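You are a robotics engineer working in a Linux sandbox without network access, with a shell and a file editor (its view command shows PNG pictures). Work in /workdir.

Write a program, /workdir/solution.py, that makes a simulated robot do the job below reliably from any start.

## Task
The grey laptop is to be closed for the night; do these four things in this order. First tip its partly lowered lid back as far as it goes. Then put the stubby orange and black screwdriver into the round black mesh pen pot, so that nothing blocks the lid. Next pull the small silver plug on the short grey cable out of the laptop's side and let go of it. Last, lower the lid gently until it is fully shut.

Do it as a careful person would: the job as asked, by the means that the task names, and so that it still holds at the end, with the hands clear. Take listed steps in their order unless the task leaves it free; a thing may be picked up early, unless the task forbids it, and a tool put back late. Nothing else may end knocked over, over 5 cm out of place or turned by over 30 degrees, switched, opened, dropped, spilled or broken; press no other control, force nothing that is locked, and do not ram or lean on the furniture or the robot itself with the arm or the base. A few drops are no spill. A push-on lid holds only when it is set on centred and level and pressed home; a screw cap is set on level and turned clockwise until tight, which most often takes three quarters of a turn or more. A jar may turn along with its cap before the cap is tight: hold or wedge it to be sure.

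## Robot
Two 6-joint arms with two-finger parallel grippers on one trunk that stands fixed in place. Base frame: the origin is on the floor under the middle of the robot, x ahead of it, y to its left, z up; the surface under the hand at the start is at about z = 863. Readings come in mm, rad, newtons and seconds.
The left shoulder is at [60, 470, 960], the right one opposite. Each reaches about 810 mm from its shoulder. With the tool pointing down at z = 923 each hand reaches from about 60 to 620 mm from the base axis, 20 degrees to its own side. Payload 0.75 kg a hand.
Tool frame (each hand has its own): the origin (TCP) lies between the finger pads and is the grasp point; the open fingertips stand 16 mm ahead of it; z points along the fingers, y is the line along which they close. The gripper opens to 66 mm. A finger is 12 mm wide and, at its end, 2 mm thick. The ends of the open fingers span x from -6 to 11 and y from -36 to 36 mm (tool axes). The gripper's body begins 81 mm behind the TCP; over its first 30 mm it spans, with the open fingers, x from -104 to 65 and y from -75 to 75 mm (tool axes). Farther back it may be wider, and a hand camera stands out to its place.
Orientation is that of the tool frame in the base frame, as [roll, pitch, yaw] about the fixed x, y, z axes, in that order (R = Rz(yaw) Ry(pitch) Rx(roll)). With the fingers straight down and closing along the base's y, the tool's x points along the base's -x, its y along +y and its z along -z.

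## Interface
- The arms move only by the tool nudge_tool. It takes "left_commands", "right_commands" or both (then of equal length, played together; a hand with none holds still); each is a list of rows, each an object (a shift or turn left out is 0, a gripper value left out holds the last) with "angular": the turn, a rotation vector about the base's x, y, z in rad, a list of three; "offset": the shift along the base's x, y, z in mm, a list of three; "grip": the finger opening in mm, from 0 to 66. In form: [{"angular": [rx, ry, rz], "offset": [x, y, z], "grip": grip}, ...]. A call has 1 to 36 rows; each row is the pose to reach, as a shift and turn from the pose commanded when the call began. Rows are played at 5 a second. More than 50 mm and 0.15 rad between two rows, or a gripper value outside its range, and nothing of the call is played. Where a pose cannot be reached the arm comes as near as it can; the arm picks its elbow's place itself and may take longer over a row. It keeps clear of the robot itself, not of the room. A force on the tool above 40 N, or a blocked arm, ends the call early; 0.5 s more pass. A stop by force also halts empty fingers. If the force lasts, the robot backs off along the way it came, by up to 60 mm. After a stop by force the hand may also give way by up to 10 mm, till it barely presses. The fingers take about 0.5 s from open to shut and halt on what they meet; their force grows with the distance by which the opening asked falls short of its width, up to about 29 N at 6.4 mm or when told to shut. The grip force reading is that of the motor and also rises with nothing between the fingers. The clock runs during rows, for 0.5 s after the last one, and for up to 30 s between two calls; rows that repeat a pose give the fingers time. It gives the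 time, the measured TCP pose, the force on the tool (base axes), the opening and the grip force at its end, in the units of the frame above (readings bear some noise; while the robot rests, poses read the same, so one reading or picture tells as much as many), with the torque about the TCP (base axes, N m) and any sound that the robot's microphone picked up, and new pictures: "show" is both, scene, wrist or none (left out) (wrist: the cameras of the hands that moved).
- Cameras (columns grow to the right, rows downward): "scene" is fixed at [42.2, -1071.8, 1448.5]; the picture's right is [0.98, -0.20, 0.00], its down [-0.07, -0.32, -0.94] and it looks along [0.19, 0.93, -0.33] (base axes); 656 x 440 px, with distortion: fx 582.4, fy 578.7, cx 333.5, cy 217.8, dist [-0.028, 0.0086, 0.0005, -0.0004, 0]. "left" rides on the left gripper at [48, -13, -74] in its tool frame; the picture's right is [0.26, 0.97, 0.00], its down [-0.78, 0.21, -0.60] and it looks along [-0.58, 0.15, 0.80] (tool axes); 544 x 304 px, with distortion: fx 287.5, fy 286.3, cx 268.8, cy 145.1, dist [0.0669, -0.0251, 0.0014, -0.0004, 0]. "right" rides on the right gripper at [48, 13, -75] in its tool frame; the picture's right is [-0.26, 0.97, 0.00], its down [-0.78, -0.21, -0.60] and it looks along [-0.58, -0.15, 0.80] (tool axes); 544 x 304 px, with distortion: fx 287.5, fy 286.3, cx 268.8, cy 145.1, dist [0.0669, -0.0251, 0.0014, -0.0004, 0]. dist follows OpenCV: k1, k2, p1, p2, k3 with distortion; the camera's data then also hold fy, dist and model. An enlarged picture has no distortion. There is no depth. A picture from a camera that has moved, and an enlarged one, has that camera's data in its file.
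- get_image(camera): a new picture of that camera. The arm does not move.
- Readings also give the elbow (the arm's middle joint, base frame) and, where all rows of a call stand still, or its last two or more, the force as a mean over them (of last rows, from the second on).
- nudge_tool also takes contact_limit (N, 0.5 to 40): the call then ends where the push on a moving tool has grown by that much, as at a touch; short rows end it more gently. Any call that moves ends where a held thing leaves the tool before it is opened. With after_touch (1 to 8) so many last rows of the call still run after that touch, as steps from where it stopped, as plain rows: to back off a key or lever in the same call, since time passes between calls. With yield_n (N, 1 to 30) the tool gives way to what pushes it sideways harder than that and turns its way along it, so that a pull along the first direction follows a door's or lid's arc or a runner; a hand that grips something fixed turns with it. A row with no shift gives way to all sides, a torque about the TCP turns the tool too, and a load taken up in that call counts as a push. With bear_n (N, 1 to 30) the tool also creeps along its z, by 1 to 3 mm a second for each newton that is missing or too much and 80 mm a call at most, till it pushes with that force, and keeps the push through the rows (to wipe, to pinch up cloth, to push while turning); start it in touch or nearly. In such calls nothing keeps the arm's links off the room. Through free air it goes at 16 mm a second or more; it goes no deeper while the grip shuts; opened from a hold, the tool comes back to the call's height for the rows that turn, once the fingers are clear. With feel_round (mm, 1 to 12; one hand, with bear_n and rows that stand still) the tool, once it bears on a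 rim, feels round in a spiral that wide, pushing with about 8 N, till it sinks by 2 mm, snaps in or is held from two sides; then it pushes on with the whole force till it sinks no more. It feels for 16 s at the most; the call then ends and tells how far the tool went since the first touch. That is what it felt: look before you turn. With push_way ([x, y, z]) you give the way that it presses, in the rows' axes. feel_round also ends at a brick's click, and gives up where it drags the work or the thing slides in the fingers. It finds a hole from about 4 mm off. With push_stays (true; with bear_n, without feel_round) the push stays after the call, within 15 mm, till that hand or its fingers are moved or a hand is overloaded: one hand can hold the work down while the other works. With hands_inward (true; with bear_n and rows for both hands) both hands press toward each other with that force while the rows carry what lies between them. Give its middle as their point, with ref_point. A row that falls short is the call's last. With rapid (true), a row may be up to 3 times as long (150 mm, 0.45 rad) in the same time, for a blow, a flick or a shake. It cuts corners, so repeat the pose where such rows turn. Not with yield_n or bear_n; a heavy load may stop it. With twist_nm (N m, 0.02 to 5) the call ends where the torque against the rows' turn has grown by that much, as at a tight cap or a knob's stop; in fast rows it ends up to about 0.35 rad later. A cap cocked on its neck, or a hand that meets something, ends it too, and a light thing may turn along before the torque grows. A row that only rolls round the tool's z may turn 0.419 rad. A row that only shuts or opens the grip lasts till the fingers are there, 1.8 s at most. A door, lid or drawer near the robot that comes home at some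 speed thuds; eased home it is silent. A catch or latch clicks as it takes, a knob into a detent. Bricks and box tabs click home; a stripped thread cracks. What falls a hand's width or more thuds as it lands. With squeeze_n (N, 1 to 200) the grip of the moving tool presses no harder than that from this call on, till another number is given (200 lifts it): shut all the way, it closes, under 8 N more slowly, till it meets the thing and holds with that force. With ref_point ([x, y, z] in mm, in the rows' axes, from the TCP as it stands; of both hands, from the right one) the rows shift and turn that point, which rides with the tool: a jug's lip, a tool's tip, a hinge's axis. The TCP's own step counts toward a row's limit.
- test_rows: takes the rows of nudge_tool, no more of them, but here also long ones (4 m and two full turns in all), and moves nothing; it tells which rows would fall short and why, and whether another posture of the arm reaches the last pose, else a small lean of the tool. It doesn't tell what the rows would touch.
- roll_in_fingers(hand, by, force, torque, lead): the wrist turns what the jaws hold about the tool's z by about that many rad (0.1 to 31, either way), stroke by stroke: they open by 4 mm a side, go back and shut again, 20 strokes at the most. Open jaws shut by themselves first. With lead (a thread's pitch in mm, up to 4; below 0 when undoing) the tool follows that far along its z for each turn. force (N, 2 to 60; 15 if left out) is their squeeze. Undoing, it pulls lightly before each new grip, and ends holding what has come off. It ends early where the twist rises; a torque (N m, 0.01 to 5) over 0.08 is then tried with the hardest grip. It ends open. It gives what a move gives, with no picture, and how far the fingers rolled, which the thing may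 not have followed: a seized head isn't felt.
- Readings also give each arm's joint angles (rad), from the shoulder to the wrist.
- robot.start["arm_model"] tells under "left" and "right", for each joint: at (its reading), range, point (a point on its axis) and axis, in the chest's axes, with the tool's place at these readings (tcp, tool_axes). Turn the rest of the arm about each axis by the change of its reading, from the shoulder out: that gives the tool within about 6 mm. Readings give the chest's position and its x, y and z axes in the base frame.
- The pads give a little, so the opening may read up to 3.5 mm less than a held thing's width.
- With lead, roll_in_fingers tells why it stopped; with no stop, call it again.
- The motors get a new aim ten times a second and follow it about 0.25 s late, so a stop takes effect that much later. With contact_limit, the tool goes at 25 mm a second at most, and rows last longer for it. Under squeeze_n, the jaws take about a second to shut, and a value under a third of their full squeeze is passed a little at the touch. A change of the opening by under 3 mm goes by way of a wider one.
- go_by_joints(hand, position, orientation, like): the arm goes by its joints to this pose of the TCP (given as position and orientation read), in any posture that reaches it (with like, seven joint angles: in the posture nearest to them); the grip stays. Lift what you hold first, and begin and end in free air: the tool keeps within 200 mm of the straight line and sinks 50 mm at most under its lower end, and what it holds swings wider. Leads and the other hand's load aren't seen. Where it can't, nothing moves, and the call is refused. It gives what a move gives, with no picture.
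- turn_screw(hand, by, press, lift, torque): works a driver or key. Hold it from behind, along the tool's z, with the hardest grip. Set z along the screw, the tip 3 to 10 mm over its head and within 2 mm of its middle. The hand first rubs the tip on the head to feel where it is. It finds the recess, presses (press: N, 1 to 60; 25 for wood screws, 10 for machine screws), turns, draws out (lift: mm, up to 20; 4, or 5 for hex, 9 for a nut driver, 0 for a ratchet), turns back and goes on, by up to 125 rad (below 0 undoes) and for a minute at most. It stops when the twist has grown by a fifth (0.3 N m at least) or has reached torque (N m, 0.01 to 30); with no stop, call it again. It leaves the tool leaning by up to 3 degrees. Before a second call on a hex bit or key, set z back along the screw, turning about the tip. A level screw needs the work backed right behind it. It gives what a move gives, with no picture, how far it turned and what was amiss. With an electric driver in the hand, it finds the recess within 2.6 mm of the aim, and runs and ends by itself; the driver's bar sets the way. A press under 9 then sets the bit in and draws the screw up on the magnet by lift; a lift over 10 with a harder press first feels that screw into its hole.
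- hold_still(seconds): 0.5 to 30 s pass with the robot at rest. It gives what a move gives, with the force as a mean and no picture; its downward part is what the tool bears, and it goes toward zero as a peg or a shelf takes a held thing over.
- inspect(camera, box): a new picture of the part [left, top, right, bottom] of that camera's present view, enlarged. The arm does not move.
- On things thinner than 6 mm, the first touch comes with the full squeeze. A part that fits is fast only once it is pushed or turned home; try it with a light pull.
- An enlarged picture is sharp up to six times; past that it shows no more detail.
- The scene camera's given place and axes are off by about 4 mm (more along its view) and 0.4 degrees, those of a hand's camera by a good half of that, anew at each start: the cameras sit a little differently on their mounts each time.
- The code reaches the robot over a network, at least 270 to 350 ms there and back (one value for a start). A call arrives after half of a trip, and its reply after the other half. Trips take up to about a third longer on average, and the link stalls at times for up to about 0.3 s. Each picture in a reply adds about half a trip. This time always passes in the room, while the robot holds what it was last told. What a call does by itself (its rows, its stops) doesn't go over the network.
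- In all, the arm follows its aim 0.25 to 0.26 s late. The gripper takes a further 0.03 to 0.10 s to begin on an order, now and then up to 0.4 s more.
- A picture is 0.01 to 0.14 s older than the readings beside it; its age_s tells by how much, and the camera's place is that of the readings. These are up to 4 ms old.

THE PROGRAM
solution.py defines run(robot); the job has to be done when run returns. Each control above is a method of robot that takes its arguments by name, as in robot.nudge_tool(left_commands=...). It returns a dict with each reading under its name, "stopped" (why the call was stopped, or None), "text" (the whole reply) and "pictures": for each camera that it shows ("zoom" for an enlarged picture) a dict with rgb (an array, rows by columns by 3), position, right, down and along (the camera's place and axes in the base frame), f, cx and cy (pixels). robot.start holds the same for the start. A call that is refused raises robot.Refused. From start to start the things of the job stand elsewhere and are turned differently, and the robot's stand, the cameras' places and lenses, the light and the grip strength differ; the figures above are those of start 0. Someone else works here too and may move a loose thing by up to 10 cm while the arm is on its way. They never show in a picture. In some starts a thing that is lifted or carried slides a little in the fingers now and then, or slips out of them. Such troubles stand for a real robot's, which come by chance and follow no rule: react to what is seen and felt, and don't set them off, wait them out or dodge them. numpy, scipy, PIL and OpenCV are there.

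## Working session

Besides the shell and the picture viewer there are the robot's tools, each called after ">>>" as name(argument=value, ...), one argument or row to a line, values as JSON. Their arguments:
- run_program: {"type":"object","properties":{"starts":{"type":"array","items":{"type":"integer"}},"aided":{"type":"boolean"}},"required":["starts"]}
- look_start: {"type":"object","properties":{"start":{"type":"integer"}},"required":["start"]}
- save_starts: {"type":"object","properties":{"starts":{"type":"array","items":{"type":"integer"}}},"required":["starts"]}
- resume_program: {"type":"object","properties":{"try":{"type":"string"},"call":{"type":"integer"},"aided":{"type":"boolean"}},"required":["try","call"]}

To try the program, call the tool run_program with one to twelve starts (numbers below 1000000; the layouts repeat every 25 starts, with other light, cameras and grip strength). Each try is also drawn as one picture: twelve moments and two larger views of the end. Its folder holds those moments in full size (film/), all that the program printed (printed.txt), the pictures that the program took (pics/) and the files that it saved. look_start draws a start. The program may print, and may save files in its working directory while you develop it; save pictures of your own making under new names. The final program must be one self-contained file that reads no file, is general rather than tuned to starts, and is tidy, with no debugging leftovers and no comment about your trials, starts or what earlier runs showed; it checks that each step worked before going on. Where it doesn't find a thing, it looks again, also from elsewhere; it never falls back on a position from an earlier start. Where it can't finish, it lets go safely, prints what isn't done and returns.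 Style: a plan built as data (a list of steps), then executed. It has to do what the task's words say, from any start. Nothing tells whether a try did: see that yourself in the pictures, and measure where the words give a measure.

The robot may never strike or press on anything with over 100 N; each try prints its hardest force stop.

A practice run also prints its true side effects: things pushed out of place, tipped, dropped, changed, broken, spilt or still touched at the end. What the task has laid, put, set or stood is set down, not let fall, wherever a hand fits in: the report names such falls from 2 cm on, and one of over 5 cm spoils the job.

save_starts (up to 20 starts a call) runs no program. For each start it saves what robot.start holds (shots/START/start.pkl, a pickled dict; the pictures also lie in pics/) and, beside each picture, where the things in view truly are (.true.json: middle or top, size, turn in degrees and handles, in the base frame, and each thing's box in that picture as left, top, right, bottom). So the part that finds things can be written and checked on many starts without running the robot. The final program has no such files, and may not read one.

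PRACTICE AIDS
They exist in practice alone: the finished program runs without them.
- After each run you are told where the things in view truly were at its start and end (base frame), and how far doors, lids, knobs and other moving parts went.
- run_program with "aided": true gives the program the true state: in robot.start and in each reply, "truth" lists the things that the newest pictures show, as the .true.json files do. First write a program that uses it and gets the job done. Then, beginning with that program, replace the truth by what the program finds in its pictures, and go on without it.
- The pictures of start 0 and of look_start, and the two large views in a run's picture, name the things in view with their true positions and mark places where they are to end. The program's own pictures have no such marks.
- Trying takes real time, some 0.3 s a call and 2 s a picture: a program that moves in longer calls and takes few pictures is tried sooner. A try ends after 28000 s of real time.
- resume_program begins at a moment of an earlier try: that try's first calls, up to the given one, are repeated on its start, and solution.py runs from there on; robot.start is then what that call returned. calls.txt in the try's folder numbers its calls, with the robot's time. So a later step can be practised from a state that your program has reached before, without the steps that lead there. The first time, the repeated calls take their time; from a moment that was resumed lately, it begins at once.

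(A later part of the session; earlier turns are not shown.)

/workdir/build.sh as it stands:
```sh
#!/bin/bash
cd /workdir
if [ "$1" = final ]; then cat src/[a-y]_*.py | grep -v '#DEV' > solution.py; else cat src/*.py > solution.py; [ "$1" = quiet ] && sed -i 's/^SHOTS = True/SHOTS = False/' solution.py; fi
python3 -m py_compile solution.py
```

```bash
cd /workdir; cat src/c_things.py src/d_arm.py src/z_dev.py
```

```text
def orange(view):
    """The broad orange patches of a picture; thin wires are left out."""
    red, green, blue = cv2.GaussianBlur(view.rgb, (0, 0), 0.7).astype(np.float32).transpose(2, 0, 1)
    gloss = 0.4 * np.maximum(red - 180, 0)
    mask = (red > 36) & (1.42 * green + 2 < red + gloss) & (red < 3.2 * green) & (red + 2 * gloss > 2.1 * blue)
    mask &= green - blue > 0.16 * (red - blue)
    return cv2.morphologyEx(mask.astype(np.uint8), cv2.MORPH_OPEN, np.ones((3, 3))) * view.free


def support_height(places):
    on_deck = (abs(places[..., 0] + DEPTH / 2) < DEPTH / 2) & (abs(places[..., 1]) < HALF_WIDTH)
    on_keys = (abs(places[..., 0] + 70) < 53) & (abs(places[..., 1]) < 138)
    return np.where(on_keys, KEY_Z, np.where(on_deck, DECK_Z, 0.0))


def handle_cover(view, mask, holds, axes):
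    """For each pose of the handle: the pixels that should be orange, and how well they are."""
    middle, change = (HANDLE[1:] + HANDLE[:-1]) / 2, np.diff(HANDLE, axis=0)
    spokes = np.arange(20) * np.pi / 10
    across = unit(np.cross(axes, Z + 0.01 * X))
    outward = (np.cos(spokes)[:, None] * across[:, None] + np.sin(spokes)[:, None] * np.cross(axes, across)[:, None])[:, None]
    holds, axes = holds[:, None, None], axes[:, None, None]
    (along, radius), (d_along, d_radius) = middle.T[..., None, None], change.T[..., None, None]
    points = holds + (along - HOLD_AT) * axes + radius * outward
    sight = unit(view.pose.p - points)
    depth = np.maximum((points - view.pose.p) @ view.pose.R[:, 2], 10)
    facing = (sight * (d_along * outward - d_radius * axes) * radius).sum(-1) * np.pi / 10
    area = np.maximum(facing, 0) * (view.focal[0] / depth) ** 2 / np.maximum(-sight @ view.pose.R[:, 2], 0.3)
    area *= view.sample(view.free, points)
    behind = (np.linalg.norm(np.cross(holds - points, sight), axis=-1) < HOLD_RADIUS) & ((sight * axes).sum(-1) < 0)
    area[behind & (middle[:, :1] > BLACK_TO)] = 0
    black = (BLACK_FROM < middle[:, 0]) & (middle[:, 0] < BLACK_TO)
    hits = (area * view.sample(mask, points)).sum(2)
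    return area[:, ~black].sum((1, 2)), hits[:, ~black].sum(1) - 0.5 * hits[:, black].sum(1)


def shaft_contrast(view, holds, axes):
    """For each pose of the handle: how plainly a thin straight rod shows before it, from 0 to 1."""
    across = unit(np.cross(axes, view.pose.p - holds))
    along, aside = np.meshgrid(np.arange(HANDLE[-1, 0] + 3, STEEL_TO) - HOLD_AT, np.arange(-4.5, 4.6, 0.75))
    points = holds + along[..., None, None] * axes + aside[..., None, None] * across
    slopes = np.diff(np.log(view.sample(view.rgb[..., 1], points) + 12), axis=0)
    slopes = np.median(slopes * (view.sample(view.free, points).min(0) > 0.99), axis=1)
    return np.tanh(1.5 * np.minimum(np.maximum(slopes, 0).sum(0), np.maximum(-slopes, 0).sum(0)))


def lying(rows):
    """The holds and axes of screwdrivers at rest, from rows of x, y and azimuth."""
    holds = np.c_[rows[:, :2], support_height(rows) + HOLD_RADIUS]
    return holds, level(rows[:, 2]) * np.cos(RESTING_DIP) - Z * np.sin(RESTING_DIP)


def orange_spots(views, masks):
    """The places of the few largest orange patches that could be an end of the handle."""
    patches, spots = [], []
    for view, mask in zip(views, masks):
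        _, _, stats, centres = cv2.connectedComponentsWithStats(mask.astype(np.uint8))
        for area, centre in zip(stats[1:, cv2.CC_STAT_AREA], centres[1:]):
            place = meet_level(view.pose.p, view.rays(centre), DECK_Z + HOLD_RADIUS)[0]
            size = area * ((place - view.pose.p) @ view.pose.R[:, 2] / view.focal[0]) ** 2
            if 70 < size < 2500 and np.linalg.norm(place[:2] + [DEPTH / 2, 0]) < 350:
                patches.append((size, place))
    for _, place in sorted(patches, key=lambda patch: -patch[0]):
        if all(np.linalg.norm(place - spot) > 25 for spot in spots):
            spots.append(place)
    return spots[:6]


def find_screwdriver(views, needed, expected=None):
    """The screwdriver where it lies on the laptop or the bench, or None.

    The orange ends of the handle give its place; the shaft, or what was expected, tells them apart.
    """
    masks = [orange(view) for view in views]
    soft, sharp = ([cv2.GaussianBlur(mask, (0, 0), width) for mask in masks] for width in (3, 0.8))
    orange_places = [meet_level(view.pose.p, view.rays(np.argwhere(mask)[:, ::-1]), DECK_Z + HOLD_RADIUS)
                     for view, mask in zip(views, masks) if mask.any()]

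    def overlap(rows, masks, seen):
        due, hits = np.sum([handle_cover(view, mask, *lying(rows)) for view, mask in zip(views, masks)], 0)
        return 2 * hits / (due + seen + 40)

    def likeness(rows, seen):
        holds, axes = lying(rows)
        score = overlap(rows, sharp, seen) + 0.2 * np.max([shaft_contrast(view, holds, axes) for view in views], 0)
        if expected:
            score += 0.08 * np.exp(8 * (np.cos(rows[:, 2] - expected.azimuth) - 1))
        return score

    best, best_score, azimuths = None, needed, np.arange(0, 360, 10) * DEG
    for spot in orange_spots(views, masks):
        seen = sum((np.linalg.norm(places - spot, axis=1) < 75).sum() for places in orange_places)
        rings = [np.c_[(spot - behind * level(azimuths))[:, :2], azimuths] for behind in (-12, 10, 31)]
        guesses = [rows[overlap(rows, soft, seen).argmax()] for rows in rings]
        if expected and np.linalg.norm(spot - expected.hold) < 50:
            guesses.append([*expected.hold[:2], expected.azimuth])
        for row in guesses:
            row, _ = climb(lambda r: overlap(r, soft, seen), row, (4, 4, 0.2), 2)
            row, score = climb(lambda r: likeness(r, seen), row, (1, 1, 0.05), 2)
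            if score > best_score:
                best, best_score = Screwdriver(lying(row[None])[0][0], row[2]), score
            CANDS.append((score, row))  #DEV
    NOTE("screwdriver", best, best_score)  #DEV
    return best


def orange_in_pot(view, pot):
    """The area of orange, in square mm, that shows through the pot's mouth."""
    span = np.arange(-POT_RADIUS, POT_RADIUS)
    mask, _, places = view.from_above(orange(view), pot[0] + span, pot[1] + span, POT_HEIGHT)
    mask = cv2.morphologyEx(mask, cv2.MORPH_OPEN, np.ones((5, 5)))
    return mask[np.linalg.norm((places - pot)[..., :2], axis=-1) < POT_RADIUS - 4].sum()


def find_pot(views, around, reach, needed=0.29):
    """The middle of the pot's foot, where edges ring both its mouth and its floor, or None."""
    if not views:
        return None
    span = np.arange(-reach - 45, reach + 46)
    dx, dy = np.mgrid[-44:45, -44:45]
    rings = []
    for height, radius in ((POT_HEIGHT - 2, POT_RADIUS - 2), (POT_FLOOR + 1, POT_RADIUS - 3)):
        ring = np.exp(-((np.hypot(dx, dy) - radius) / 2.8) ** 4)
        ring, twice = ring / ring.sum(), 2 * np.arctan2(dy, dx)
        votes, shown = 0, 0.25
        for view in views:
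            grey = np.log(view.rgb.mean(2, dtype=np.float32) + 10)
            grey, seen, places = view.from_above(grey, around[0] + span, around[1] + span, height)
            seen = cv2.erode(seen.astype(np.float32), np.ones((5, 5)))
            gx, gy = np.gradient(cv2.GaussianBlur(grey, (0, 0), 0.9))
            strength = seen / (gx ** 2 + gy ** 2 + 0.02 ** 2)
            votes += (cv2.filter2D((gx ** 2 - gy ** 2) * strength, -1, ring * np.cos(twice))
                      + cv2.filter2D(2 * gx * gy * strength, -1, ring * np.sin(twice)))
            shown += cv2.filter2D(seen, -1, ring)
        rings.append(votes / shown)
    score = (0.6 * rings[0] + 0.4 * rings[1])[45:-45, 45:-45]
    best = np.unravel_index(score.argmax(), score.shape)
    NOTE("pot", places[45:-45, 45:-45][best], score.max(), [r[45:-45, 45:-45][best] for r in rings], score[np.linalg.norm(places[45:-45, 45:-45] - places[45:-45, 45:-45][best], axis=-1) > 20].max(initial=0))  #DEV
    return places[45:-45, 45:-45][best] * [1, 1, 0] if score[best] > needed else None


def pot_has_left(view, pot):
    """Whether a view takes in enough of the place of the pot's rim, and the rim is not there."""
    rim = pot + POT_HEIGHT * Z + POT_RADIUS * level(np.arange(0, 360, 10) * DEG)
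    NOTE("  rim shown", view.sample(view.free, rim).mean())  #DEV
    return view.sample(view.free, rim).mean() > 0.25 and find_pot([view], pot, 6, 0.15) is None


def find_plug(view):
    """The middle of the plug's silver body near the socket and its turn from straight, or None."""
    xs, ys = SOCKET[0] + np.arange(-55, 55, 0.5), SOCKET[1] + np.arange(-80, 12, 0.5)
    grey, seen, places = view.from_above(np.log(view.rgb.mean(2, dtype=np.float32) + 10), xs, ys, SOCKET[2] + 1.5)
    grey = np.where(seen, grey, np.median(grey[seen]) if seen.any() else 0)
    grey = cv2.morphologyEx(grey.astype(np.float32), cv2.MORPH_OPEN, np.ones((5, 5)))
    dx, dy = np.mgrid[-16:16.1:0.5, -16:16.1:0.5]
    best, best_score = None, 0.35
    for turn in np.arange(-60, 61, 5) * DEG:
        side, along = abs(dx * np.cos(turn) + dy * np.sin(turn)), abs(dy * np.cos(turn) - dx * np.sin(turn))
        outside = np.maximum(side - PLUG_WIDTH / 2, along - PLUG_LENGTH / 2)
        body, border = outside < 0, (0 < outside) & (outside < 3)
        score = cv2.filter2D(grey, -1, body / body.sum() - border / border.sum()) * seen * (ys < SOCKET[1] - 5)
        if score.max() > best_score:
            place = places[np.unravel_index(score.argmax(), score.shape)]
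            best, best_score = Plug(np.r_[place[:2], SOCKET[2]], turn), score.max()
    NOTE("plug", best, best_score)  #DEV
    return best


# ---------------------------------------------------------------- the arms

ROUGH, FAIR, SURE = 70.0, 15.0, 0.0


class Arm:
    """One arm, moved by true poses in the laptop's frame.

    error holds what is added to the six joint readings to give the true angles, then the
    shoulder's place; spread is its covariance. aim is the pose last commanded. leads is how
    far a joint's command must run ahead of it, as its angle falls and as it rises. doubt is
    the extra room in mm that the hand needs for as long as its place is not known well.
    """

    ROUGH_DOUBT = np.r_[np.array([8, 1.5, 2, 4, 3, 3]) * DEG, 80, 80, 5]
    FIRST_DOUBT = np.r_[np.array([1.5, 1.5, 2, 4, 3, 3]) * DEG, 8, 8, 5]
    DRIFT = np.r_[np.array([0.15, 0.15, 0.25, 0.5, 0.5, 0.5]) * DEG, 1, 1, 1]

    def __init__(self, robot, side):
        self.robot, self.side, self.reply = robot, side, robot.start
        self.sign = 1 if side == "right" else -1
        self.shoulder = np.add(robot.start["chest position"], robot.start["arm_model"][side]["point"][1])
        tool = Rotation.from_euler("xyz", self.read("orientation")).as_matrix()
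        camera = camera_pose(robot.start["pictures"][side])
        self.mount = Pose((camera.p - self.read("position")) @ tool, tool.T @ camera.R)
        self.aim = self.command(self.joints)
        self.leads, self.rising = np.array([-JOINT_PLAY, JOINT_PLAY]), np.zeros(6, int)
        self.aim_is_guessed, self.load, self.other = False, None, None
        self.refer_to(BENCH)

    def refer_to(self, frame):
        """Forget what was learnt, and work in this frame from now on."""
        yaw = np.arctan2(frame.R[1, 0], frame.R[0, 0])
        self.error = np.r_[-self.sign * yaw, np.zeros(5), (self.shoulder - frame.p) @ frame.R]
        self.spread = np.diag(self.FIRST_DOUBT ** 2)
        self.fixed_at, self.doubt = self.joints, ROUGH

    def read(self, name):
        return np.array(self.reply[f"{self.side}_{name}"], float)

    @property
    def joints(self):
        return np.delete(self.read("joint angles"), 2)

    @property
    def opening(self):
        return float(self.read("grip_width"))

    @property
    def pose(self):
        return self.pose_at(self.joints)

    def pose_at(self, joints, error=None):
        error = self.error if error is None else error
        return shifted(forward(self.sign, joints + error[:6]), error[6:])

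    def joints_for(self, pose):
        return inverse(self.sign, shifted(pose, -self.error[6:])) - self.error[:6]

    def reaches(self, pose, spare=JOINT_SPARE):
        joints = self.joints_for(pose)
        return bool(np.all((JOINT_LOW + spare < joints) & (joints < JOINT_HIGH - spare)))

    def bearing(self, place):
        """The azimuth in which a place lies from the shoulder."""
        return np.arctan2(place[1] - self.error[7], place[0] - self.error[6])

    # Moving

    def command(self, joints):
        return forward(self.sign, joints - sag(joints))

    def send(self, aims, grip=None, **options):
        rows = [{"offset": (aim.p - self.aim.p).tolist(),
                 "angular": turn_between(self.aim.R, aim.R).tolist()} for aim in aims]
        if grip is not None:
            rows[0]["grip"] = float(grip)
        self.reply = self.robot.nudge_tool(**{f"{self.side}_commands": rows}, **options)
        self.aim = aims[-1]
        if self.reply["stopped"]:
            self.other.aim = forward(self.other.sign, self.other.joints)
        if self.reply["stopped"] or "short by" in self.reply["text"]:
            self.aim, self.aim_is_guessed = self.command(self.joints), True
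        self.other.reply = self.reply
        return not self.reply["stopped"]

    def rest(self, rows=1, **options):
        """Take the strain off the joints, so that they do not creep."""
        return self.send(self.between(self.aim, self.command(self.joints + self.leads.mean(0)), 48, 0.145)[:1] * rows, **options)

    def play(self, path, **options):
        """Go through joint angles, one set a row, leading each joint by its friction."""
        trailing, aims = self.joints, [self.aim]
        lead = inverse(self.sign, self.aim) + sag(trailing) - trailing
        for joints in np.clip([*path, path[-1]], JOINT_LOW, JOINT_HIGH):
            step = joints - trailing
            self.rising = (step > 0).astype(int)
            lead += np.minimum(abs(step) / 0.002, 1) * (self.rising.choose(self.leads) - lead)
            aims += self.between(aims[-1], self.command(joints + lead), 48, 0.145)
            trailing = trailing + 0.6 * step
        if not all(self.send(aims[first:first + 36], **options) for first in range(1, len(aims), 36)):
            return False
        if self.aim_is_guessed:
            self.aim, self.aim_is_guessed = self.command(self.joints + lead), False
        return True

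    def arrive(self, path):
        """Play a path in free air; where the hand ends far off, take the aim anew and close the gap."""
        if not self.play(path):
            return False
        end = self.pose_at(path[-1])
        NOTE("  arrival", distance_apart(self.pose, end, 200))  #DEV
        if distance_apart(self.pose, end, 200) < 22:
            return True
        self.aim = self.command(self.joints + self.rising.choose(self.leads))
        return self.move(end)

    @staticmethod
    def between(start, end, stride, twist):
        turn = turn_between(start.R, end.R)
        count = int(max(np.linalg.norm(end.p - start.p) / stride, np.linalg.norm(turn) / twist)) + 1
        return [Pose(start.p + (end.p - start.p) * share, Rotation.from_rotvec(turn * share).as_matrix() @ start.R)
                for share in np.arange(1, count + 1) / count]

    def move(self, *poses, speed=100, **options):
        """Go straight from pose to pose at a speed in mm/s; False if something stops the arm."""
        way = [self.pose]
        for pose in poses:
            way += self.between(way[-1], pose, speed / 5, 0.1)
        return self.play([self.joints_for(pose) for pose in way[1:]], **options)

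    def settle(self, pose, within, speed=60):
        """Move to a pose and correct until the tool rests within some mm of it."""
        for _ in range(4):
            if not self.move(pose, speed=speed):
                return False
            self.leads[self.rising, range(6)] += 0.6 * np.clip(self.joints_for(pose) - self.joints, -0.008, 0.008)
            if np.linalg.norm(self.pose.p - pose.p) < within:
                break
        return True

    def grip(self, opening, **options):
        self.rest(3, grip=opening, **options)
        return self.opening

    # Seeing

    def camera_at(self, pose):
        return Pose(pose.p + pose.R @ self.mount.p, pose.R @ self.mount.R)

    def snapshot(self):
        self.rest(show="wrist")
        return self.reply["pictures"][self.side], self.joints, self.opening

    def view_of(self, picture, joints, opening):
        on_hand = View(picture, self.mount)
        for side in (1, -1):
            finger = finger_outline(side, opening, 62)
            on_hand.cover(np.vstack([finger, finger[0] - 45 * X + side * 25 * Y])[:, None] + grid(*[(-0.7, 0.7)] * 3))
        if self.load is not None:
            spokes = np.arange(16)[:, None] * np.pi / 8
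            ring = (HOLD_RADIUS + 2.5) * (np.cos(spokes) * Y + np.sin(spokes) * np.cross(self.load.axis, Y))
            on_hand.cover([self.load.hold + length * self.load.axis + ring for length in (-12, 35)])
        return View(picture, self.camera_at(self.pose_at(joints)), on_hand.free)

    def find_mount(self, shots):
        self.mount = fit_mount([self.robot.start["pictures"][self.side]] + [shot[0] for shot in shots], self.mount)

    def take_far_fix(self, shots, lid):
        """Correct the arm's error by the page's outline in several pictures; gives the lid's angle."""
        self.find_mount(shots)
        views = [self.view_of(*shot) for shot in shots]
        sights = [(shot[1], rays @ view.pose.R)
                  for shot, view, rays in zip(shots, views, map(page_outline, views)) if rays is not None]
        if len(sights) < 2:
            return lid

        def beyond(v):
            cameras = [(self.camera_at(self.pose_at(joints, v[:9])), rays) for joints, rays in sights]
            return np.vstack([beyond_page(p, rays @ R.T, v[9]) for (p, R), rays in cameras]) * views[0].focal[0] + 0.5

        def misfit(v, tolerance):
            off = beyond(v).max(1) / tolerance
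            return np.r_[0.5 * np.sign(off) * np.sqrt(np.log1p(off ** 2)), (v[:9] - self.error) / self.ROUGH_DOUBT]

        v = np.r_[self.error, lid]
        for tolerance in (30, 8, 1.5):
            v = least_squares(misfit, v, x_scale=np.r_[self.FIRST_DOUBT, 0.05], args=(tolerance,), max_nfev=40).x
        NOTE("far fix", self.side, edges_traced(beyond(v)) == 4, self.pose_at(self.joints, v[:9]).p - self.pose.p, v[9] / DEG, np.mean(abs(beyond(v).max(1)) < 2.5), (abs(beyond(v)) < 2.5).mean(0))  #DEV
        edges = edges_traced(beyond(v))
        if edges < 3:
            return lid
        self.error, self.doubt = v[:9], FAIR if edges == 4 else ROUGH
        return min(v[9], LID_STOP)

    def take_fix(self, picture, joints, opening):
        """Correct the arm's error by the keyboard in a picture; gives the fit's score, or 0."""
        moved = min(1.0, 0.05 + np.linalg.norm(joints - self.fixed_at))
        weight = np.linalg.cholesky(np.linalg.inv(self.spread + moved * np.diag(self.DRIFT ** 2))).T
        margin = 55 if self.spread[3, 3] > (2 * DEG) ** 2 else 20
        view = self.view_of(picture, joints, opening)
        marks = key_legends(view, margin)
        if len(marks) < 12:
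            return False
        rays = (marks - view.pose.p) @ view.pose.R
        blur = np.hypot(0.8, 0.4 * (rays ** 2).sum(1) / view.focal[0] / (view.pose.p[2] - KEY_Z))

        outline = page_outline(view)

        def page_agreement(error):
            camera = self.camera_at(self.pose_at(joints, error))
            angles = np.arange(30, 140, 2) * DEG
            return page_fit(camera.p, outline @ view.pose.R @ camera.R.T, angles, DEG).max()

        def landing(error):
            camera = self.camera_at(self.pose_at(joints, error))
            return meet_level(camera.p, rays @ camera.R.T, KEY_Z)

        def misfit(error, near, keys):
            off = ((landing(error) - keys)[:, :2] / blur[:, None])[near].ravel()
            return np.r_[off / (1 + off ** 2) ** 0.25, weight @ (error - self.error)]

        needed, fits = max(10, 0.3 * (KEY_TREE.query(marks)[0] < 13).sum()), []
        for places in keyboard_matches(marks, margin):
            error = self.error
            for gate in (6, 4, 2.5, 2):
                gaps, nearest = KEY_TREE.query(places)
                fit = least_squares(misfit, error, x_scale=self.DRIFT, args=(gaps < gate * blur, KEYS[nearest]),
                                    max_nfev=8)
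                error, places = fit.x, landing(fit.x)
            score = np.exp(-(KEY_TREE.query(places)[0] / blur) ** 2 / 3).sum()
            score -= 0.2 * ((weight @ (error - self.error)) ** 2).sum()
            if score > needed:
                fits.append((score + (0 if outline is None else 15 * page_agreement(error)), fit))
        self.dbg = (needed, [(round(s), (landing(f.x) - marks).mean(0)[:2].round().tolist()) for s, f in fits])  #DEV
        score, fit = max(fits, key=lambda scored: scored[0], default=(0, None))
        if score:
            self.error, self.spread, self.fixed_at = fit.x, np.linalg.inv(fit.jac.T @ fit.jac), joints
        return score

    def take_first_fixes(self, shots):
        """Keys look alike, so start from each picture in turn and keep what suits them all best."""
        self.find_mount(shots)
        before, outcomes = (self.error, self.spread, self.fixed_at), []
        for first in range(len(shots)):
            self.error, self.spread, self.fixed_at = before
            scores = [self.take_fix(*shot) for shot in shots[first:] + shots[:first]]
            if np.count_nonzero(scores) >= 2:
                outcomes.append((sum(scores), self.error, self.spread, self.fixed_at))
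        _, self.error, self.spread, self.fixed_at = max(outcomes, key=lambda outcome: outcome[0], default=(0, *before))
        if outcomes:
            self.doubt = SURE
        NOTE("first fixes", self.side, [round(o[0]) for o in outcomes], self.error[:6] / DEG, self.mount.p)  #DEV

    def look(self):
        shot = self.snapshot()
        self.take_fix(*shot)
        return self.view_of(*shot)


# dev harness
import pickle, time, traceback
np.set_printoptions(precision=2, suppress=True, linewidth=220, legacy="1.25")
_LOG, _B, _CALLS = [], [], []
def NOTE(*a):
    with open("dbg.txt", "a") as f: print(*[round(float(x), 3) if isinstance(x, (float, np.floating)) else x for x in a], file=f)
def DEVBENCH(b): _B.append(b)
SHOTS = True
def DEVSHOT(bench, arm=None):
    if not SHOTS: return
    a = arm or list(bench.out)[0]
    p = bench.robot.start["pictures"]["scene"]; c = View(p, camera_pose(p)).project(bench.frame.p + bench.frame.R @ a.pose.p)
    w = 170 * p["f"] / np.linalg.norm(bench.frame.p - p["position"]) * (1.6 if a.side == "left" else .8)
    c = np.clip(c, [w, w * .67], [655 - w, 439 - w * .67])
    bench.robot.inspect(camera="scene", box=[int(c[0] - w), int(c[1] - w * .67), int(c[0] + w), int(c[1] + w * .67)])
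    if arm: bench.robot.get_image(camera=arm.side)
_fix, _view = Arm.take_fix, Arm.view_of
def _take_fix(self, *shot):
    a = self.pose_at(shot[1]); ok = _fix(self, *shot); b = self.pose_at(shot[1])
    NOTE("  fix", self.side, "pic", shot[0].get("n"), bool(ok), b.p - a.p, turn_between(a.R, b.R) / DEG, getattr(self, "dbg", ""))
    _LOG.append(dict(side=self.side, n=shot[0].get("n"), picture={k: v for k, v in shot[0].items() if k != "rgb"}, joints=shot[1], opening=shot[2], error=self.error.copy(), mount=tuple(self.mount), ok=ok, load=self.load and tuple(self.load), spread=self.spread.copy()))
    return ok
Arm.take_fix = _take_fix
class _Spy:
    def __init__(s, r): s.r, s.n, s.start, s.Refused = r, 0, r.start, r.Refused
    def __getattr__(s, name):
        def call(**k):
            import glob
            o = getattr(s.r, name)(**k); s.n += 1
            for c, p in o.get("pictures", {}).items():
                fs = sorted(glob.glob(f"pics/*_{c}.png")); p["n"] = fs[-1][5:-4] if fs else None
                if name != "nudge_tool": NOTE("  pic", p["n"])
            if name == "nudge_tool":
                side = "left" if "left_commands" in k else "right"; rows = k[side + "_commands"]
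                _CALLS.append(dict(side=side, k=k, n=s.n, t=o["time_s"], stopped=o["stopped"], **{n: np.array(o[side + "_" + n]) for n in ("joint angles", "position", "orientation", "wrist_force", "torque")}))
                odd = [l for l in o["text"].split("\n") if not l.startswith(("left_", "right_", "time_s", "chest", "pictures", "head pan")) and "allow a turn" not in l]
                a = getattr(_B[0], side); p = a.pose_at(np.delete(o[side + "_joint angles"], 2))
                if "show" not in k or odd: NOTE("   #%d" % s.n, o["time_s"], side[0], len(rows), p.p.round(1), "w", o[side + "_grip_width"], "F", o[side + "_wrist_force"], "ODD %s" % odd if odd else "")
            return o
        return call
_run = run
def run(robot):
    t = time.time()
    try: _run(_Spy(robot))
    finally:
        NOTE("real", time.time() - t, "cpu", time.process_time()); pickle.dump(_LOG, open("log.pkl", "wb")); pickle.dump(_CALLS, open("calls.pkl", "wb"))
```

```bash
cd /workdir; ./build.sh quiet; cat dev/brief.py; cat dev/dig.py; ls runs | tail -12
```

```text
import sys,subprocess,re
t=subprocess.run(['python3','/workdir/dev/dig.py']+sys.argv[1:],capture_output=True,text=True).stdout
for blk in re.split(r'\n(?=\d)',t):
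    print(blk.split()[0][4:],*[x[:70] for x in re.findall(r'\b[A-Z]{3,4}[1-9]\b|\*\*.*?\*\*|ARR\d+|FAR\S+|JUMP\d+:\d+|!!.*|GRASP \S+|sd-None|plug-None|home\S+|pulled\S+',blk)][:30])
import sys,re,glob,numpy as np
num=lambda s:[float(x) for x in re.findall(r'-?\d+\.?\d*(?:e-?\d+)?',s)]
for d in sorted(sum([glob.glob(f'/workdir/runs/{a}*') for a in sys.argv[1:]],[])):
    o=[d.split('/')[-1]]
    for l in open(d+'/dbg.txt'):
        l=l.strip(); n=num(l)
        if l.startswith('STEP'): o.append('\n  '+l.split()[1].upper()+l[-1])
        elif l.startswith('laptop'): o.append('lap'+str([round(x) for x in n]))
        elif l.startswith('far fix'): o.append('FAR'+l.split()[2][0]+l.split()[3][0]+str([round(x) for x in n[:4]]+[n[4],min(n[5:])]).replace(' ',''))
        elif l.startswith('first'): o.append(l.split()[2][0]+l[l.index('['):l.index(']')+1].replace(' ',''))
        elif l.startswith('lid fit'): o.append('lid%.1f(%.2f)'%(n[0],n[1]-n[2]))
        elif l.startswith('pot'): o.append('pot(%d,%d %.2f/%.2f)'%(n[0],n[1],n[3],n[-1]))
        elif l.startswith('screwdriver'): o.append('sd-None' if 'None' in l else 'sd(%d,%d,%d° %.2f)'%(n[0],n[1],np.degrees(n[3]),n[4]))
        elif l.startswith('grasp'): o.append('GRASP '+l.split()[1][0]+'%d'%n[0]+'f'*(n[1]>0)+('' if 'None' in l else '>y%d,%d°'%(n[3],np.degrees(n[5]))))
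        elif l.startswith('plug'): o.append('plug-None' if 'None' in l else 'pl(%.0f,%.0f %.1f)'%(n[0],n[1],n[4]))
        elif l.startswith(('pushed','at pick','in pot','at plug','pulled','home','orange','real','inhand','rim')): o.append(''.join(re.findall('^[a-z ]+',l)).replace(' ','')+str([round(x,1) for x in n[:3 if l[:2]=='at' else 5]]).replace(' ',''))
        elif l.startswith('arrival'): o+=['ARR%.0f'%n[0]]*(n[0]>16)
        elif 'ODD' in l:
            if "['heard: pop']" not in l: o.append('**'+l.split()[0]+l[l.index('ODD')+3:][:150]+'**')
        elif l.startswith('fix'):
            if 'False' in l: o.append('nofix')
            elif np.linalg.norm(n[1:4])>5 and any(x.startswith(l.split()[1][0]+'[') for x in o): o.append('JUMP%d:%.0f'%(n[0],np.linalg.norm(n[1:4])))
        elif 'Trouble:' in l: o.append('!!'+l)
    print(*o)
013_start35
014_start21
015_start106
015_start107
015_start108
015_start109
015_start110
015_start111
015_start112
015_start113
015_start16
015_start21
```

>>> run_program(
  starts=[113,203,205,207,21,14],
)

```text
start 113: the program ran to its end; ended at 383 s after 180 calls; force stops 0; side effects: none; picture: runs/017_start113/film.png
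truly, at the start (base frame, mm): laptop lid middle [425.0, 53.0, 975.0], turned to 70.0 degrees (shut 0.0, open 130.0); stubby screwdriver middle [377.0, -37.0, 893.0], turned 161.0 degrees; pen pot top [275.0, -173.0, 867.0], turned -90.0 degrees; ring mint middle [443.0, -454.0, 990.0], turned -90.0 degrees; cardboard shuttle plate middle [465.0, -485.0, 990.0], turned to -0.0 degrees (shut -60.0, open 110.0); yellow sensor jumper wire middle [383.0, -370.0, 954.0]; cardboard mint feeder middle [478.0, -506.0, 985.0], turned -90.0 degrees; orange sensor jumper wire middle [392.0, -373.0, 947.0]; violet sensor jumper wire middle [401.0, -365.0, 944.0]; grey sensor jumper wire middle [409.0, -368.0, 943.0]; orange link wire middle [306.0, -342.0, 924.0]; teal link wire middle [341.0, -381.0, 909.0]; purple link wire middle [293.0, -336.0, 922.0]; tall yellow link wire middle [322.0, -329.0, 924.0]; long blue link wire middle [351.0, -335.0, 924.0]; teal servo jumper wire middle [337.0, -451.0, 882.0]
truly, at the end (base frame, mm): laptop lid middle [360.0, 25.0, 880.0], turned to -0.0 degrees (shut 0.0, open 130.0); stubby screwdriver middle [278.0, -168.0, 906.0], turned 65.0 degrees; pen pot top [275.0, -173.0, 867.0], turned -91.0 degrees; yellow sensor jumper wire middle [383.0, -370.0, 954.0]; orange link wire middle [306.0, -342.0, 924.0]; purple link wire middle [293.0, -336.0, 922.0]; orange sensor jumper wire middle [392.0, -373.0, 947.0]; ring mint middle [443.0, -454.0, 990.0], turned -90.0 degrees; tall yellow link wire middle [322.0, -329.0, 924.0]; rear white controller jumper wire middle [322.0, -292.0, 933.0]; violet sensor jumper wire middle [401.0, -365.0, 944.0]; long blue link wire middle [351.0, -335.0, 924.0]; red supply jumper wire middle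 [326.0, -300.0, 926.0]; front blue controller jumper wire middle [332.0, -301.0, 927.0]; grey sensor jumper wire middle [409.0, -368.0, 943.0]; front white controller jumper wire middle [321.0, -296.0, 925.0]
truly, parts that move: laptop lid turns from 0 (shut) to 130 (open) degrees: 70 at the start, -0 to 130 on the way, -0 at the end; cardboard shuttle plate turns from -60 (shut) to 110 (open) degrees: -0 at the start, -0 to -0 on the way, -0 at the end; space key slides from 0 (shut) to 1 (open) mm: -0 at the start, -0 to -0 on the way, -0 at the end; menu key slides from 0 (shut) to 1 (open) mm: -0 at the start, -0 to -0 on the way, -0 at the end; b key slides from 0 (shut) to 1 (open) mm: -0 at the start, -0 to -0 on the way, -0 at the end; v key slides from 0 (shut) to 1 (open) mm: -0 at the start, -0 to -0 on the way, -0 at the end; n key slides from 0 (shut) to 1 (open) mm: -0 at the start, -0 to -0 on the way, -0 at the end; c key slides from 0 (shut) to 1 (open) mm: -0 at the start, -0 to -0 on the way, -0 at the end

start 203: the program ran to its end; ended at 217 s after 102 calls; force stops 0; side effects: none; picture: runs/017_start203/film.png
truly, at the start (base frame, mm): laptop lid middle [425.0, 103.0, 975.0], turned to 70.0 degrees (shut 0.0, open 130.0); stubby screwdriver middle [292.0, 125.0, 892.0], turned 111.0 degrees; silver adapter plug middle [480.0, -53.0, 870.0], turned 23.0 degrees; ring mint middle [443.0, -404.0, 990.0], turned -90.0 degrees; cardboard shuttle plate middle [465.0, -435.0, 990.0], turned to -0.0 degrees (shut -60.0, open 110.0); cardboard mint feeder middle [478.0, -456.0, 985.0], turned -90.0 degrees; yellow sensor jumper wire middle [383.0, -320.0, 954.0]; orange sensor jumper wire middle [392.0, -323.0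, 947.0]; brown servo wire middle [369.0, -506.0, 896.0]; red servo wire middle [369.0, -509.0, 896.0]; yellow servo wire middle [370.0, -512.0, 895.0]; violet sensor jumper wire middle [401.0, -315.0, 944.0]; grey sensor jumper wire middle [409.0, -318.0, 943.0]; teal link wire middle [341.0, -331.0, 909.0]; teal servo jumper wire middle [337.0, -401.0, 882.0]; blue servo jumper wire middle [331.0, -406.0, 878.0]
truly, at the end (base frame, mm): laptop lid middle [360.0, 75.0, 880.0], turned to -0.0 degrees (shut 0.0, open 130.0); stubby screwdriver middle [276.0, -117.0, 906.0], turned 81.0 degrees; silver adapter plug middle [492.0, -77.0, 867.0], turned 22.0 degrees; ring mint middle [443.0, -404.0, 990.0], turned -90.0 degrees; yellow sensor jumper wire middle [383.0, -320.0, 954.0]; cardboard shuttle plate middle [465.0, -435.0, 990.0], turned to -0.0 degrees (shut -60.0, open 110.0); orange sensor jumper wire middle [392.0, -323.0, 947.0]; cardboard mint feeder middle [478.0, -456.0, 985.0], turned -90.0 degrees; orange link wire middle [306.0, -292.0, 924.0]; violet sensor jumper wire middle [401.0, -315.0, 944.0]; purple link wire middle [293.0, -286.0, 922.0]; grey sensor jumper wire middle [409.0, -318.0, 943.0]; teal link wire middle [341.0, -331.0, 909.0]; tall yellow link wire middle [322.0, -279.0, 924.0]; long blue link wire middle [351.0, -285.0, 924.0]; rear white controller jumper wire middle [322.0, -242.0, 933.0]
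truly, parts that move: laptop lid turns from 0 (shut) to 130 (open) degrees: 70 at the start, -0 to 130 on the way, -0 at the end; cardboard shuttle plate turns from -60 (shut) to 110 (open) degrees: -0 at the start, -0 to -0 on the way, -0 at the end; space key slides from 0 (shut) to 1 (open) mm: -0 at the start, -0 to -0 on the way, -0 at the end; menu key slides from 0 (shut) to 1 (open) mm: -0 at the start, -0 to -0 on the way, -0 at the end; v key slides from 0 (shut) to 1 (open) mm: -0 at the start, -0 to -0 on the way, -0 at the end; b key slides from 0 (shut) to 1 (open) mm: -0 at the start, -0 to -0 on the way, -0 at the end; c key slides from 0 (shut) to 1 (open) mm: -0 at the start, -0 to -0 on the way, -0 at the end; n key slides from 0 (shut) to 1 (open) mm: -0 at the start, -0 to -0 on the way, -0 at the end

start 205: the program ran to its end; ended at 221 s after 103 calls; force stops 0; side effects: none; picture: runs/017_start205/film.png
truly, at the start (base frame, mm): laptop lid middle [425.0, 53.0, 975.0], turned to 69.9 degrees (shut 0.0, open 130.0); stubby screwdriver middle [324.0, 64.0, 892.0], turned 131.0 degrees; pen pot top [275.0, -173.0, 867.0], turned -90.0 degrees; silver adapter plug middle [480.0, -103.0, 870.0], turned 23.0 degrees; ring mint middle [443.0, -454.0, 990.0], turned -90.0 degrees; cardboard shuttle plate middle [465.0, -485.0, 990.0], turned to -0.0 degrees (shut -60.0, open 110.0); yellow sensor jumper wire middle [383.0, -370.0, 954.0]; cardboard mint feeder middle [478.0, -506.0, 985.0], turned -90.0 degrees; orange sensor jumper wire middle [392.0, -373.0, 947.0]; violet sensor jumper wire middle [401.0, -365.0, 944.0]; grey sensor jumper wire middle [409.0, -368.0, 943.0]; orange link wire middle [306.0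, -342.0, 924.0]; teal link wire middle [341.0, -381.0, 909.0]; purple link wire middle [293.0, -336.0, 922.0]; tall yellow link wire middle [322.0, -329.0, 924.0]; long blue link wire middle [351.0, -335.0, 924.0]
truly, at the end (base frame, mm): laptop lid middle [361.0, 25.0, 880.0], turned to -0.0 degrees (shut 0.0, open 130.0); stubby screwdriver middle [275.0, -167.0, 906.0], turned 87.0 degrees; pen pot top [275.0, -173.0, 867.0], turned -90.0 degrees; silver adapter plug middle [493.0, -127.0, 867.0], turned 22.0 degrees; yellow sensor jumper wire middle [383.0, -370.0, 954.0]; orange link wire middle [306.0, -342.0, 924.0]; orange sensor jumper wire middle [392.0, -373.0, 947.0]; ring mint middle [443.0, -454.0, 990.0], turned -90.0 degrees; purple link wire middle [293.0, -336.0, 922.0]; tall yellow link wire middle [322.0, -329.0, 924.0]; violet sensor jumper wire middle [401.0, -365.0, 944.0]; rear white controller jumper wire middle [322.0, -292.0, 933.0]; long blue link wire middle [351.0, -335.0, 924.0]; grey sensor jumper wire middle [409.0, -368.0, 943.0]; red supply jumper wire middle [326.0, -300.0, 926.0]; front blue controller jumper wire middle [332.0, -301.0, 927.0]
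truly, parts that move: laptop lid turns from 0 (shut) to 130 (open) degrees: 69.9 at the start, -0 to 130 on the way, -0 at the end; cardboard shuttle plate turns from -60 (shut) to 110 (open) degrees: -0 at the start, -0 to -0 on the way, -0 at the end; space key slides from 0 (shut) to 1 (open) mm: 0.9 at the start, -0 to 1 on the way, -0 at the end; menu key slides from 0 (shut) to 1 (open) mm: -0 at the start, -0 to -0 on the way, -0 at the end; n key slides from 0 (shut) to 1 (open) mm: -0 at the start, -0 to -0 on the way, -0 at the end; right alt key slides from 0 (shut) to 1 (open) mm: -0 at the start, -0 to -0 on the way, -0 at the end; m key slides from 0 (shut) to 1 (open) mm: -0 at the start, -0 to -0 on the way, -0 at the end; left alt key slides from 0 (shut) to 1 (open) mm: -0 at the start, -0 to -0 on the way, -0 at the end

start 207: the program ran to its end; ended at 309 s after 135 calls; force stops 0; side effects: none; picture: runs/017_start207/film.png
truly, at the start (base frame, mm): laptop lid middle [425.0, 53.0, 975.0], turned to 70.0 degrees (shut 0.0, open 130.0); stubby screwdriver middle [302.0, 38.0, 892.0], turned 157.0 degrees; silver adapter plug middle [480.0, -103.0, 870.0], turned 23.0 degrees; ring mint middle [443.0, -454.0, 990.0], turned -90.0 degrees; cardboard shuttle plate middle [465.0, -485.0, 990.0], turned to -0.0 degrees (shut -60.0, open 110.0); cardboard mint feeder middle [478.0, -506.0, 985.0], turned -90.0 degrees; yellow sensor jumper wire middle [383.0, -370.0, 954.0]; orange sensor jumper wire middle [392.0, -373.0, 947.0]; violet sensor jumper wire middle [401.0, -365.0, 944.0]; grey sensor jumper wire middle [409.0, -368.0, 943.0]; teal link wire middle [341.0, -381.0, 909.0]; orange link wire middle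 [306.0, -342.0, 924.0]; purple link wire middle [293.0, -336.0, 922.0]; tall yellow link wire middle [322.0, -329.0, 924.0]; long blue link wire middle [351.0, -335.0, 924.0]; teal servo jumper wire middle [337.0, -451.0, 882.0]
truly, at the end (base frame, mm): laptop lid middle [360.0, 25.0, 880.0], turned to -0.0 degrees (shut 0.0, open 130.0); stubby screwdriver middle [277.0, -168.0, 906.0], turned 62.0 degrees; silver adapter plug middle [492.0, -128.0, 867.0], turned 22.0 degrees; yellow sensor jumper wire middle [383.0, -370.0, 954.0]; ring mint middle [443.0, -454.0, 990.0], turned -90.0 degrees; orange sensor jumper wire middle [392.0, -373.0, 947.0]; orange link wire middle [306.0, -342.0, 924.0]; purple link wire middle [293.0, -336.0, 922.0]; tall yellow link wire middle [322.0, -329.0, 924.0]; violet sensor jumper wire middle [401.0, -365.0, 944.0]; grey sensor jumper wire middle [409.0, -368.0, 943.0]; long blue link wire middle [351.0, -335.0, 924.0]; rear white controller jumper wire middle [322.0, -292.0, 933.0]; teal link wire middle [341.0, -381.0, 909.0]; red supply jumper wire middle [326.0, -300.0, 926.0]; front blue controller jumper wire middle [332.0, -301.0, 927.0]
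truly, parts that move: laptop lid turns from 0 (shut) to 130 (open) degrees: 70 at the start, -0 to 130 on the way, -0 at the end; cardboard shuttle plate turns from -60 (shut) to 110 (open) degrees: -0 at the start, -0 to -0 on the way, -0 at the end; space key slides from 0 (shut) to 1 (open) mm: -0 at the start, -0 to -0 on the way, -0 at the end; b key slides from 0 (shut) to 1 (open) mm: -0 at the start, -0 to -0 on the way, -0 at the end; n key slides from 0 (shut) to 1 (open) mm: -0 at the start, -0 to -0 on the way, -0 at the end; v key slides from 0 (shut) to 1 (open) mm: -0 at the start, -0 to -0 on the way, -0 at the end; right alt key slides from 0 (shut) to 1 (open) mm: -0 at the start, -0 to -0 on the way, -0 at the end; menu key slides from 0 (shut) to 1 (open) mm: -0 at the start, -0 to -0 on the way, -0 at the end

start 21: the program ran to its end; ended at 339 s after 159 calls; force stops 0; side effects: none; picture: runs/017_start21/film.png
truly, at the start (base frame, mm): laptop lid middle [475.0, 3.0, 975.0], turned to 70.0 degrees (shut 0.0, open 130.0); stubby screwdriver middle [411.0, -121.0, 892.0], turned -141.0 degrees; pen pot top [325.0, -223.0, 867.0], turned -90.0 degrees; silver adapter plug middle [530.0, -153.0, 870.0], turned 23.0 degrees; pen pot middle [325.0, -223.0, 912.0], turned -90.0 degrees; rear white controller jumper wire middle [372.0, -342.0, 933.0]; grey ground jumper wire middle [387.0, -336.0, 931.0]; brown header bridge wire middle [320.0, -287.0, 899.0]; front white controller jumper wire middle [371.0, -346.0, 925.0]; red supply jumper wire middle [376.0, -350.0, 926.0]; front blue controller jumper wire middle [382.0, -351.0, 927.0]; orange hook clip jumper wire middle [322.0, -316.0, 899.0]; orange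 signal jumper wire middle [388.0, -344.0, 922.0]; green controller jumper wire middle [395.0, -333.0, 919.0]; violet controller jumper wire middle [403.0, -324.0, 916.0]; teal controller jumper wire middle [373.0, -356.0, 920.0]
truly, at the end (base frame, mm): laptop lid middle [410.0, -25.0, 880.0], turned to -0.0 degrees (shut 0.0, open 130.0); stubby screwdriver middle [327.0, -217.0, 906.0], turned 60.0 degrees; silver adapter plug middle [543.0, -178.0, 867.0], turned 22.0 degrees; purple link wire middle [343.0, -386.0, 922.0]; orange link wire middle [356.0, -392.0, 924.0]; rear white controller jumper wire middle [372.0, -342.0, 933.0]; tall yellow link wire middle [372.0, -379.0, 924.0]; yellow sensor jumper wire middle [433.0, -420.0, 954.0]; red supply jumper wire middle [376.0, -350.0, 926.0]; front white controller jumper wire middle [371.0, -346.0, 925.0]; front blue controller jumper wire middle [382.0, -351.0, 927.0]; teal controller jumper wire middle [373.0, -356.0, 920.0]; grey ground jumper wire middle [387.0, -336.0, 931.0]; long blue link wire middle [401.0, -385.0, 924.0]; lilac link wire middle [378.0, -361.0, 916.0]; orange signal jumper wire middle [388.0, -344.0, 922.0]
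truly, parts that move: laptop lid turns from 0 (shut) to 130 (open) degrees: 70 at the start, -0 to 130 on the way, -0 at the end; space key slides from 0 (shut) to 1 (open) mm: -0 at the start, -0 to -0 on the way, -0 at the end; menu key slides from 0 (shut) to 1 (open) mm: -0 at the start, -0 to -0 on the way, -0 at the end; v key slides from 0 (shut) to 1 (open) mm: -0 at the start, -0 to -0 on the way, -0 at the end; c key slides from 0 (shut) to 1 (open) mm: -0 at the start, -0 to -0 on the way, -0 at the end; left alt key slides from 0 (shut) to 1 (open) mm: -0 at the start, -0 to -0 on the way, -0 at the end; b key slides from 0 (shut) to 1 (open) mm: -0 at the start, -0 to -0 on the way, -0 at the end; x key slides from 0 (shut) to 1 (open) mm: -0 at the start, -0 to -0 on the way, -0 at the end

start 14: the program ran to its end; ended at 275 s after 129 calls; force stops 1, the hardest at 40 N; side effects: none; picture: runs/017_start14/film.png
truly, at the start (base frame, mm): laptop lid middle [475.0, 103.0, 975.0], turned to 70.0 degrees (shut 0.0, open 130.0); stubby screwdriver middle [344.0, 91.0, 892.0], turned 71.0 degrees; pen pot top [325.0, -123.0, 867.0], turned -90.0 degrees; silver adapter plug middle [530.0, -53.0, 870.0], turned 23.0 degrees; ring mint middle [493.0, -404.0, 990.0], turned -90.0 degrees; cardboard shuttle plate middle [515.0, -435.0, 990.0], turned to -0.0 degrees (shut -60.0, open 110.0); cardboard mint feeder middle [528.0, -456.0, 985.0], turned -90.0 degrees; yellow sensor jumper wire middle [433.0, -320.0, 954.0]; brown servo wire middle [419.0, -506.0, 896.0]; red servo wire middle [419.0, -509.0, 896.0]; yellow servo wire middle [420.0, -512.0, 895.0]; teal servo jumper wire middle [387.0, -401.0, 882.0]; orange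 link wire middle [356.0, -292.0, 924.0]; teal link wire middle [391.0, -331.0, 909.0]; blue servo jumper wire middle [381.0, -406.0, 878.0]; black binding post nut middle [345.0, -368.0, 880.0], turned -90.0 degrees
truly, at the end (base frame, mm): laptop lid middle [410.0, 75.0, 880.0], turned to -0.0 degrees (shut 0.0, open 130.0); stubby screwdriver middle [325.0, -126.0, 913.0], turned 105.0 degrees; pen pot top [325.0, -123.0, 867.0], turned -90.0 degrees; silver adapter plug middle [544.0, -78.0, 867.0], turned 21.0 degrees; orange link wire middle [356.0, -292.0, 924.0]; yellow sensor jumper wire middle [433.0, -320.0, 954.0]; purple link wire middle [343.0, -286.0, 922.0]; ring mint middle [493.0, -404.0, 990.0], turned -90.0 degrees; tall yellow link wire middle [372.0, -279.0, 924.0]; orange sensor jumper wire middle [442.0, -323.0, 947.0]; teal link wire middle [391.0, -331.0, 909.0]; long blue link wire middle [401.0, -285.0, 924.0]; rear white controller jumper wire middle [372.0, -242.0, 933.0]; violet sensor jumper wire middle [451.0, -315.0, 944.0]; black binding post nut middle [345.0, -368.0, 880.0], turned -90.0 degrees; red supply jumper wire middle [376.0, -250.0, 926.0]
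truly, parts that move: laptop lid turns from 0 (shut) to 130 (open) degrees: 70 at the start, -0 to 130 on the way, -0 at the end; cardboard shuttle plate turns from -60 (shut) to 110 (open) degrees: -0 at the start, -0 to -0 on the way, -0 at the end; space key slides from 0 (shut) to 1 (open) mm: -0 at the start, -0 to -0 on the way, -0 at the end; menu key slides from 0 (shut) to 1 (open) mm: -0 at the start, -0 to -0 on the way, -0 at the end; v key slides from 0 (shut) to 1 (open) mm: -0 at the start, -0 to -0 on the way, -0 at the end; b key slides from 0 (shut) to 1 (open) mm: -0 at the start, -0 to -0 on the way, -0 at the end; c key slides from 0 (shut) to 1 (open) mm: -0 at the start, -0 to -0 on the way, -0 at the end; n key slides from 0 (shut) to 1 (open) mm: -0 at the start, -0 to -0 on the way, -0 at the end
```

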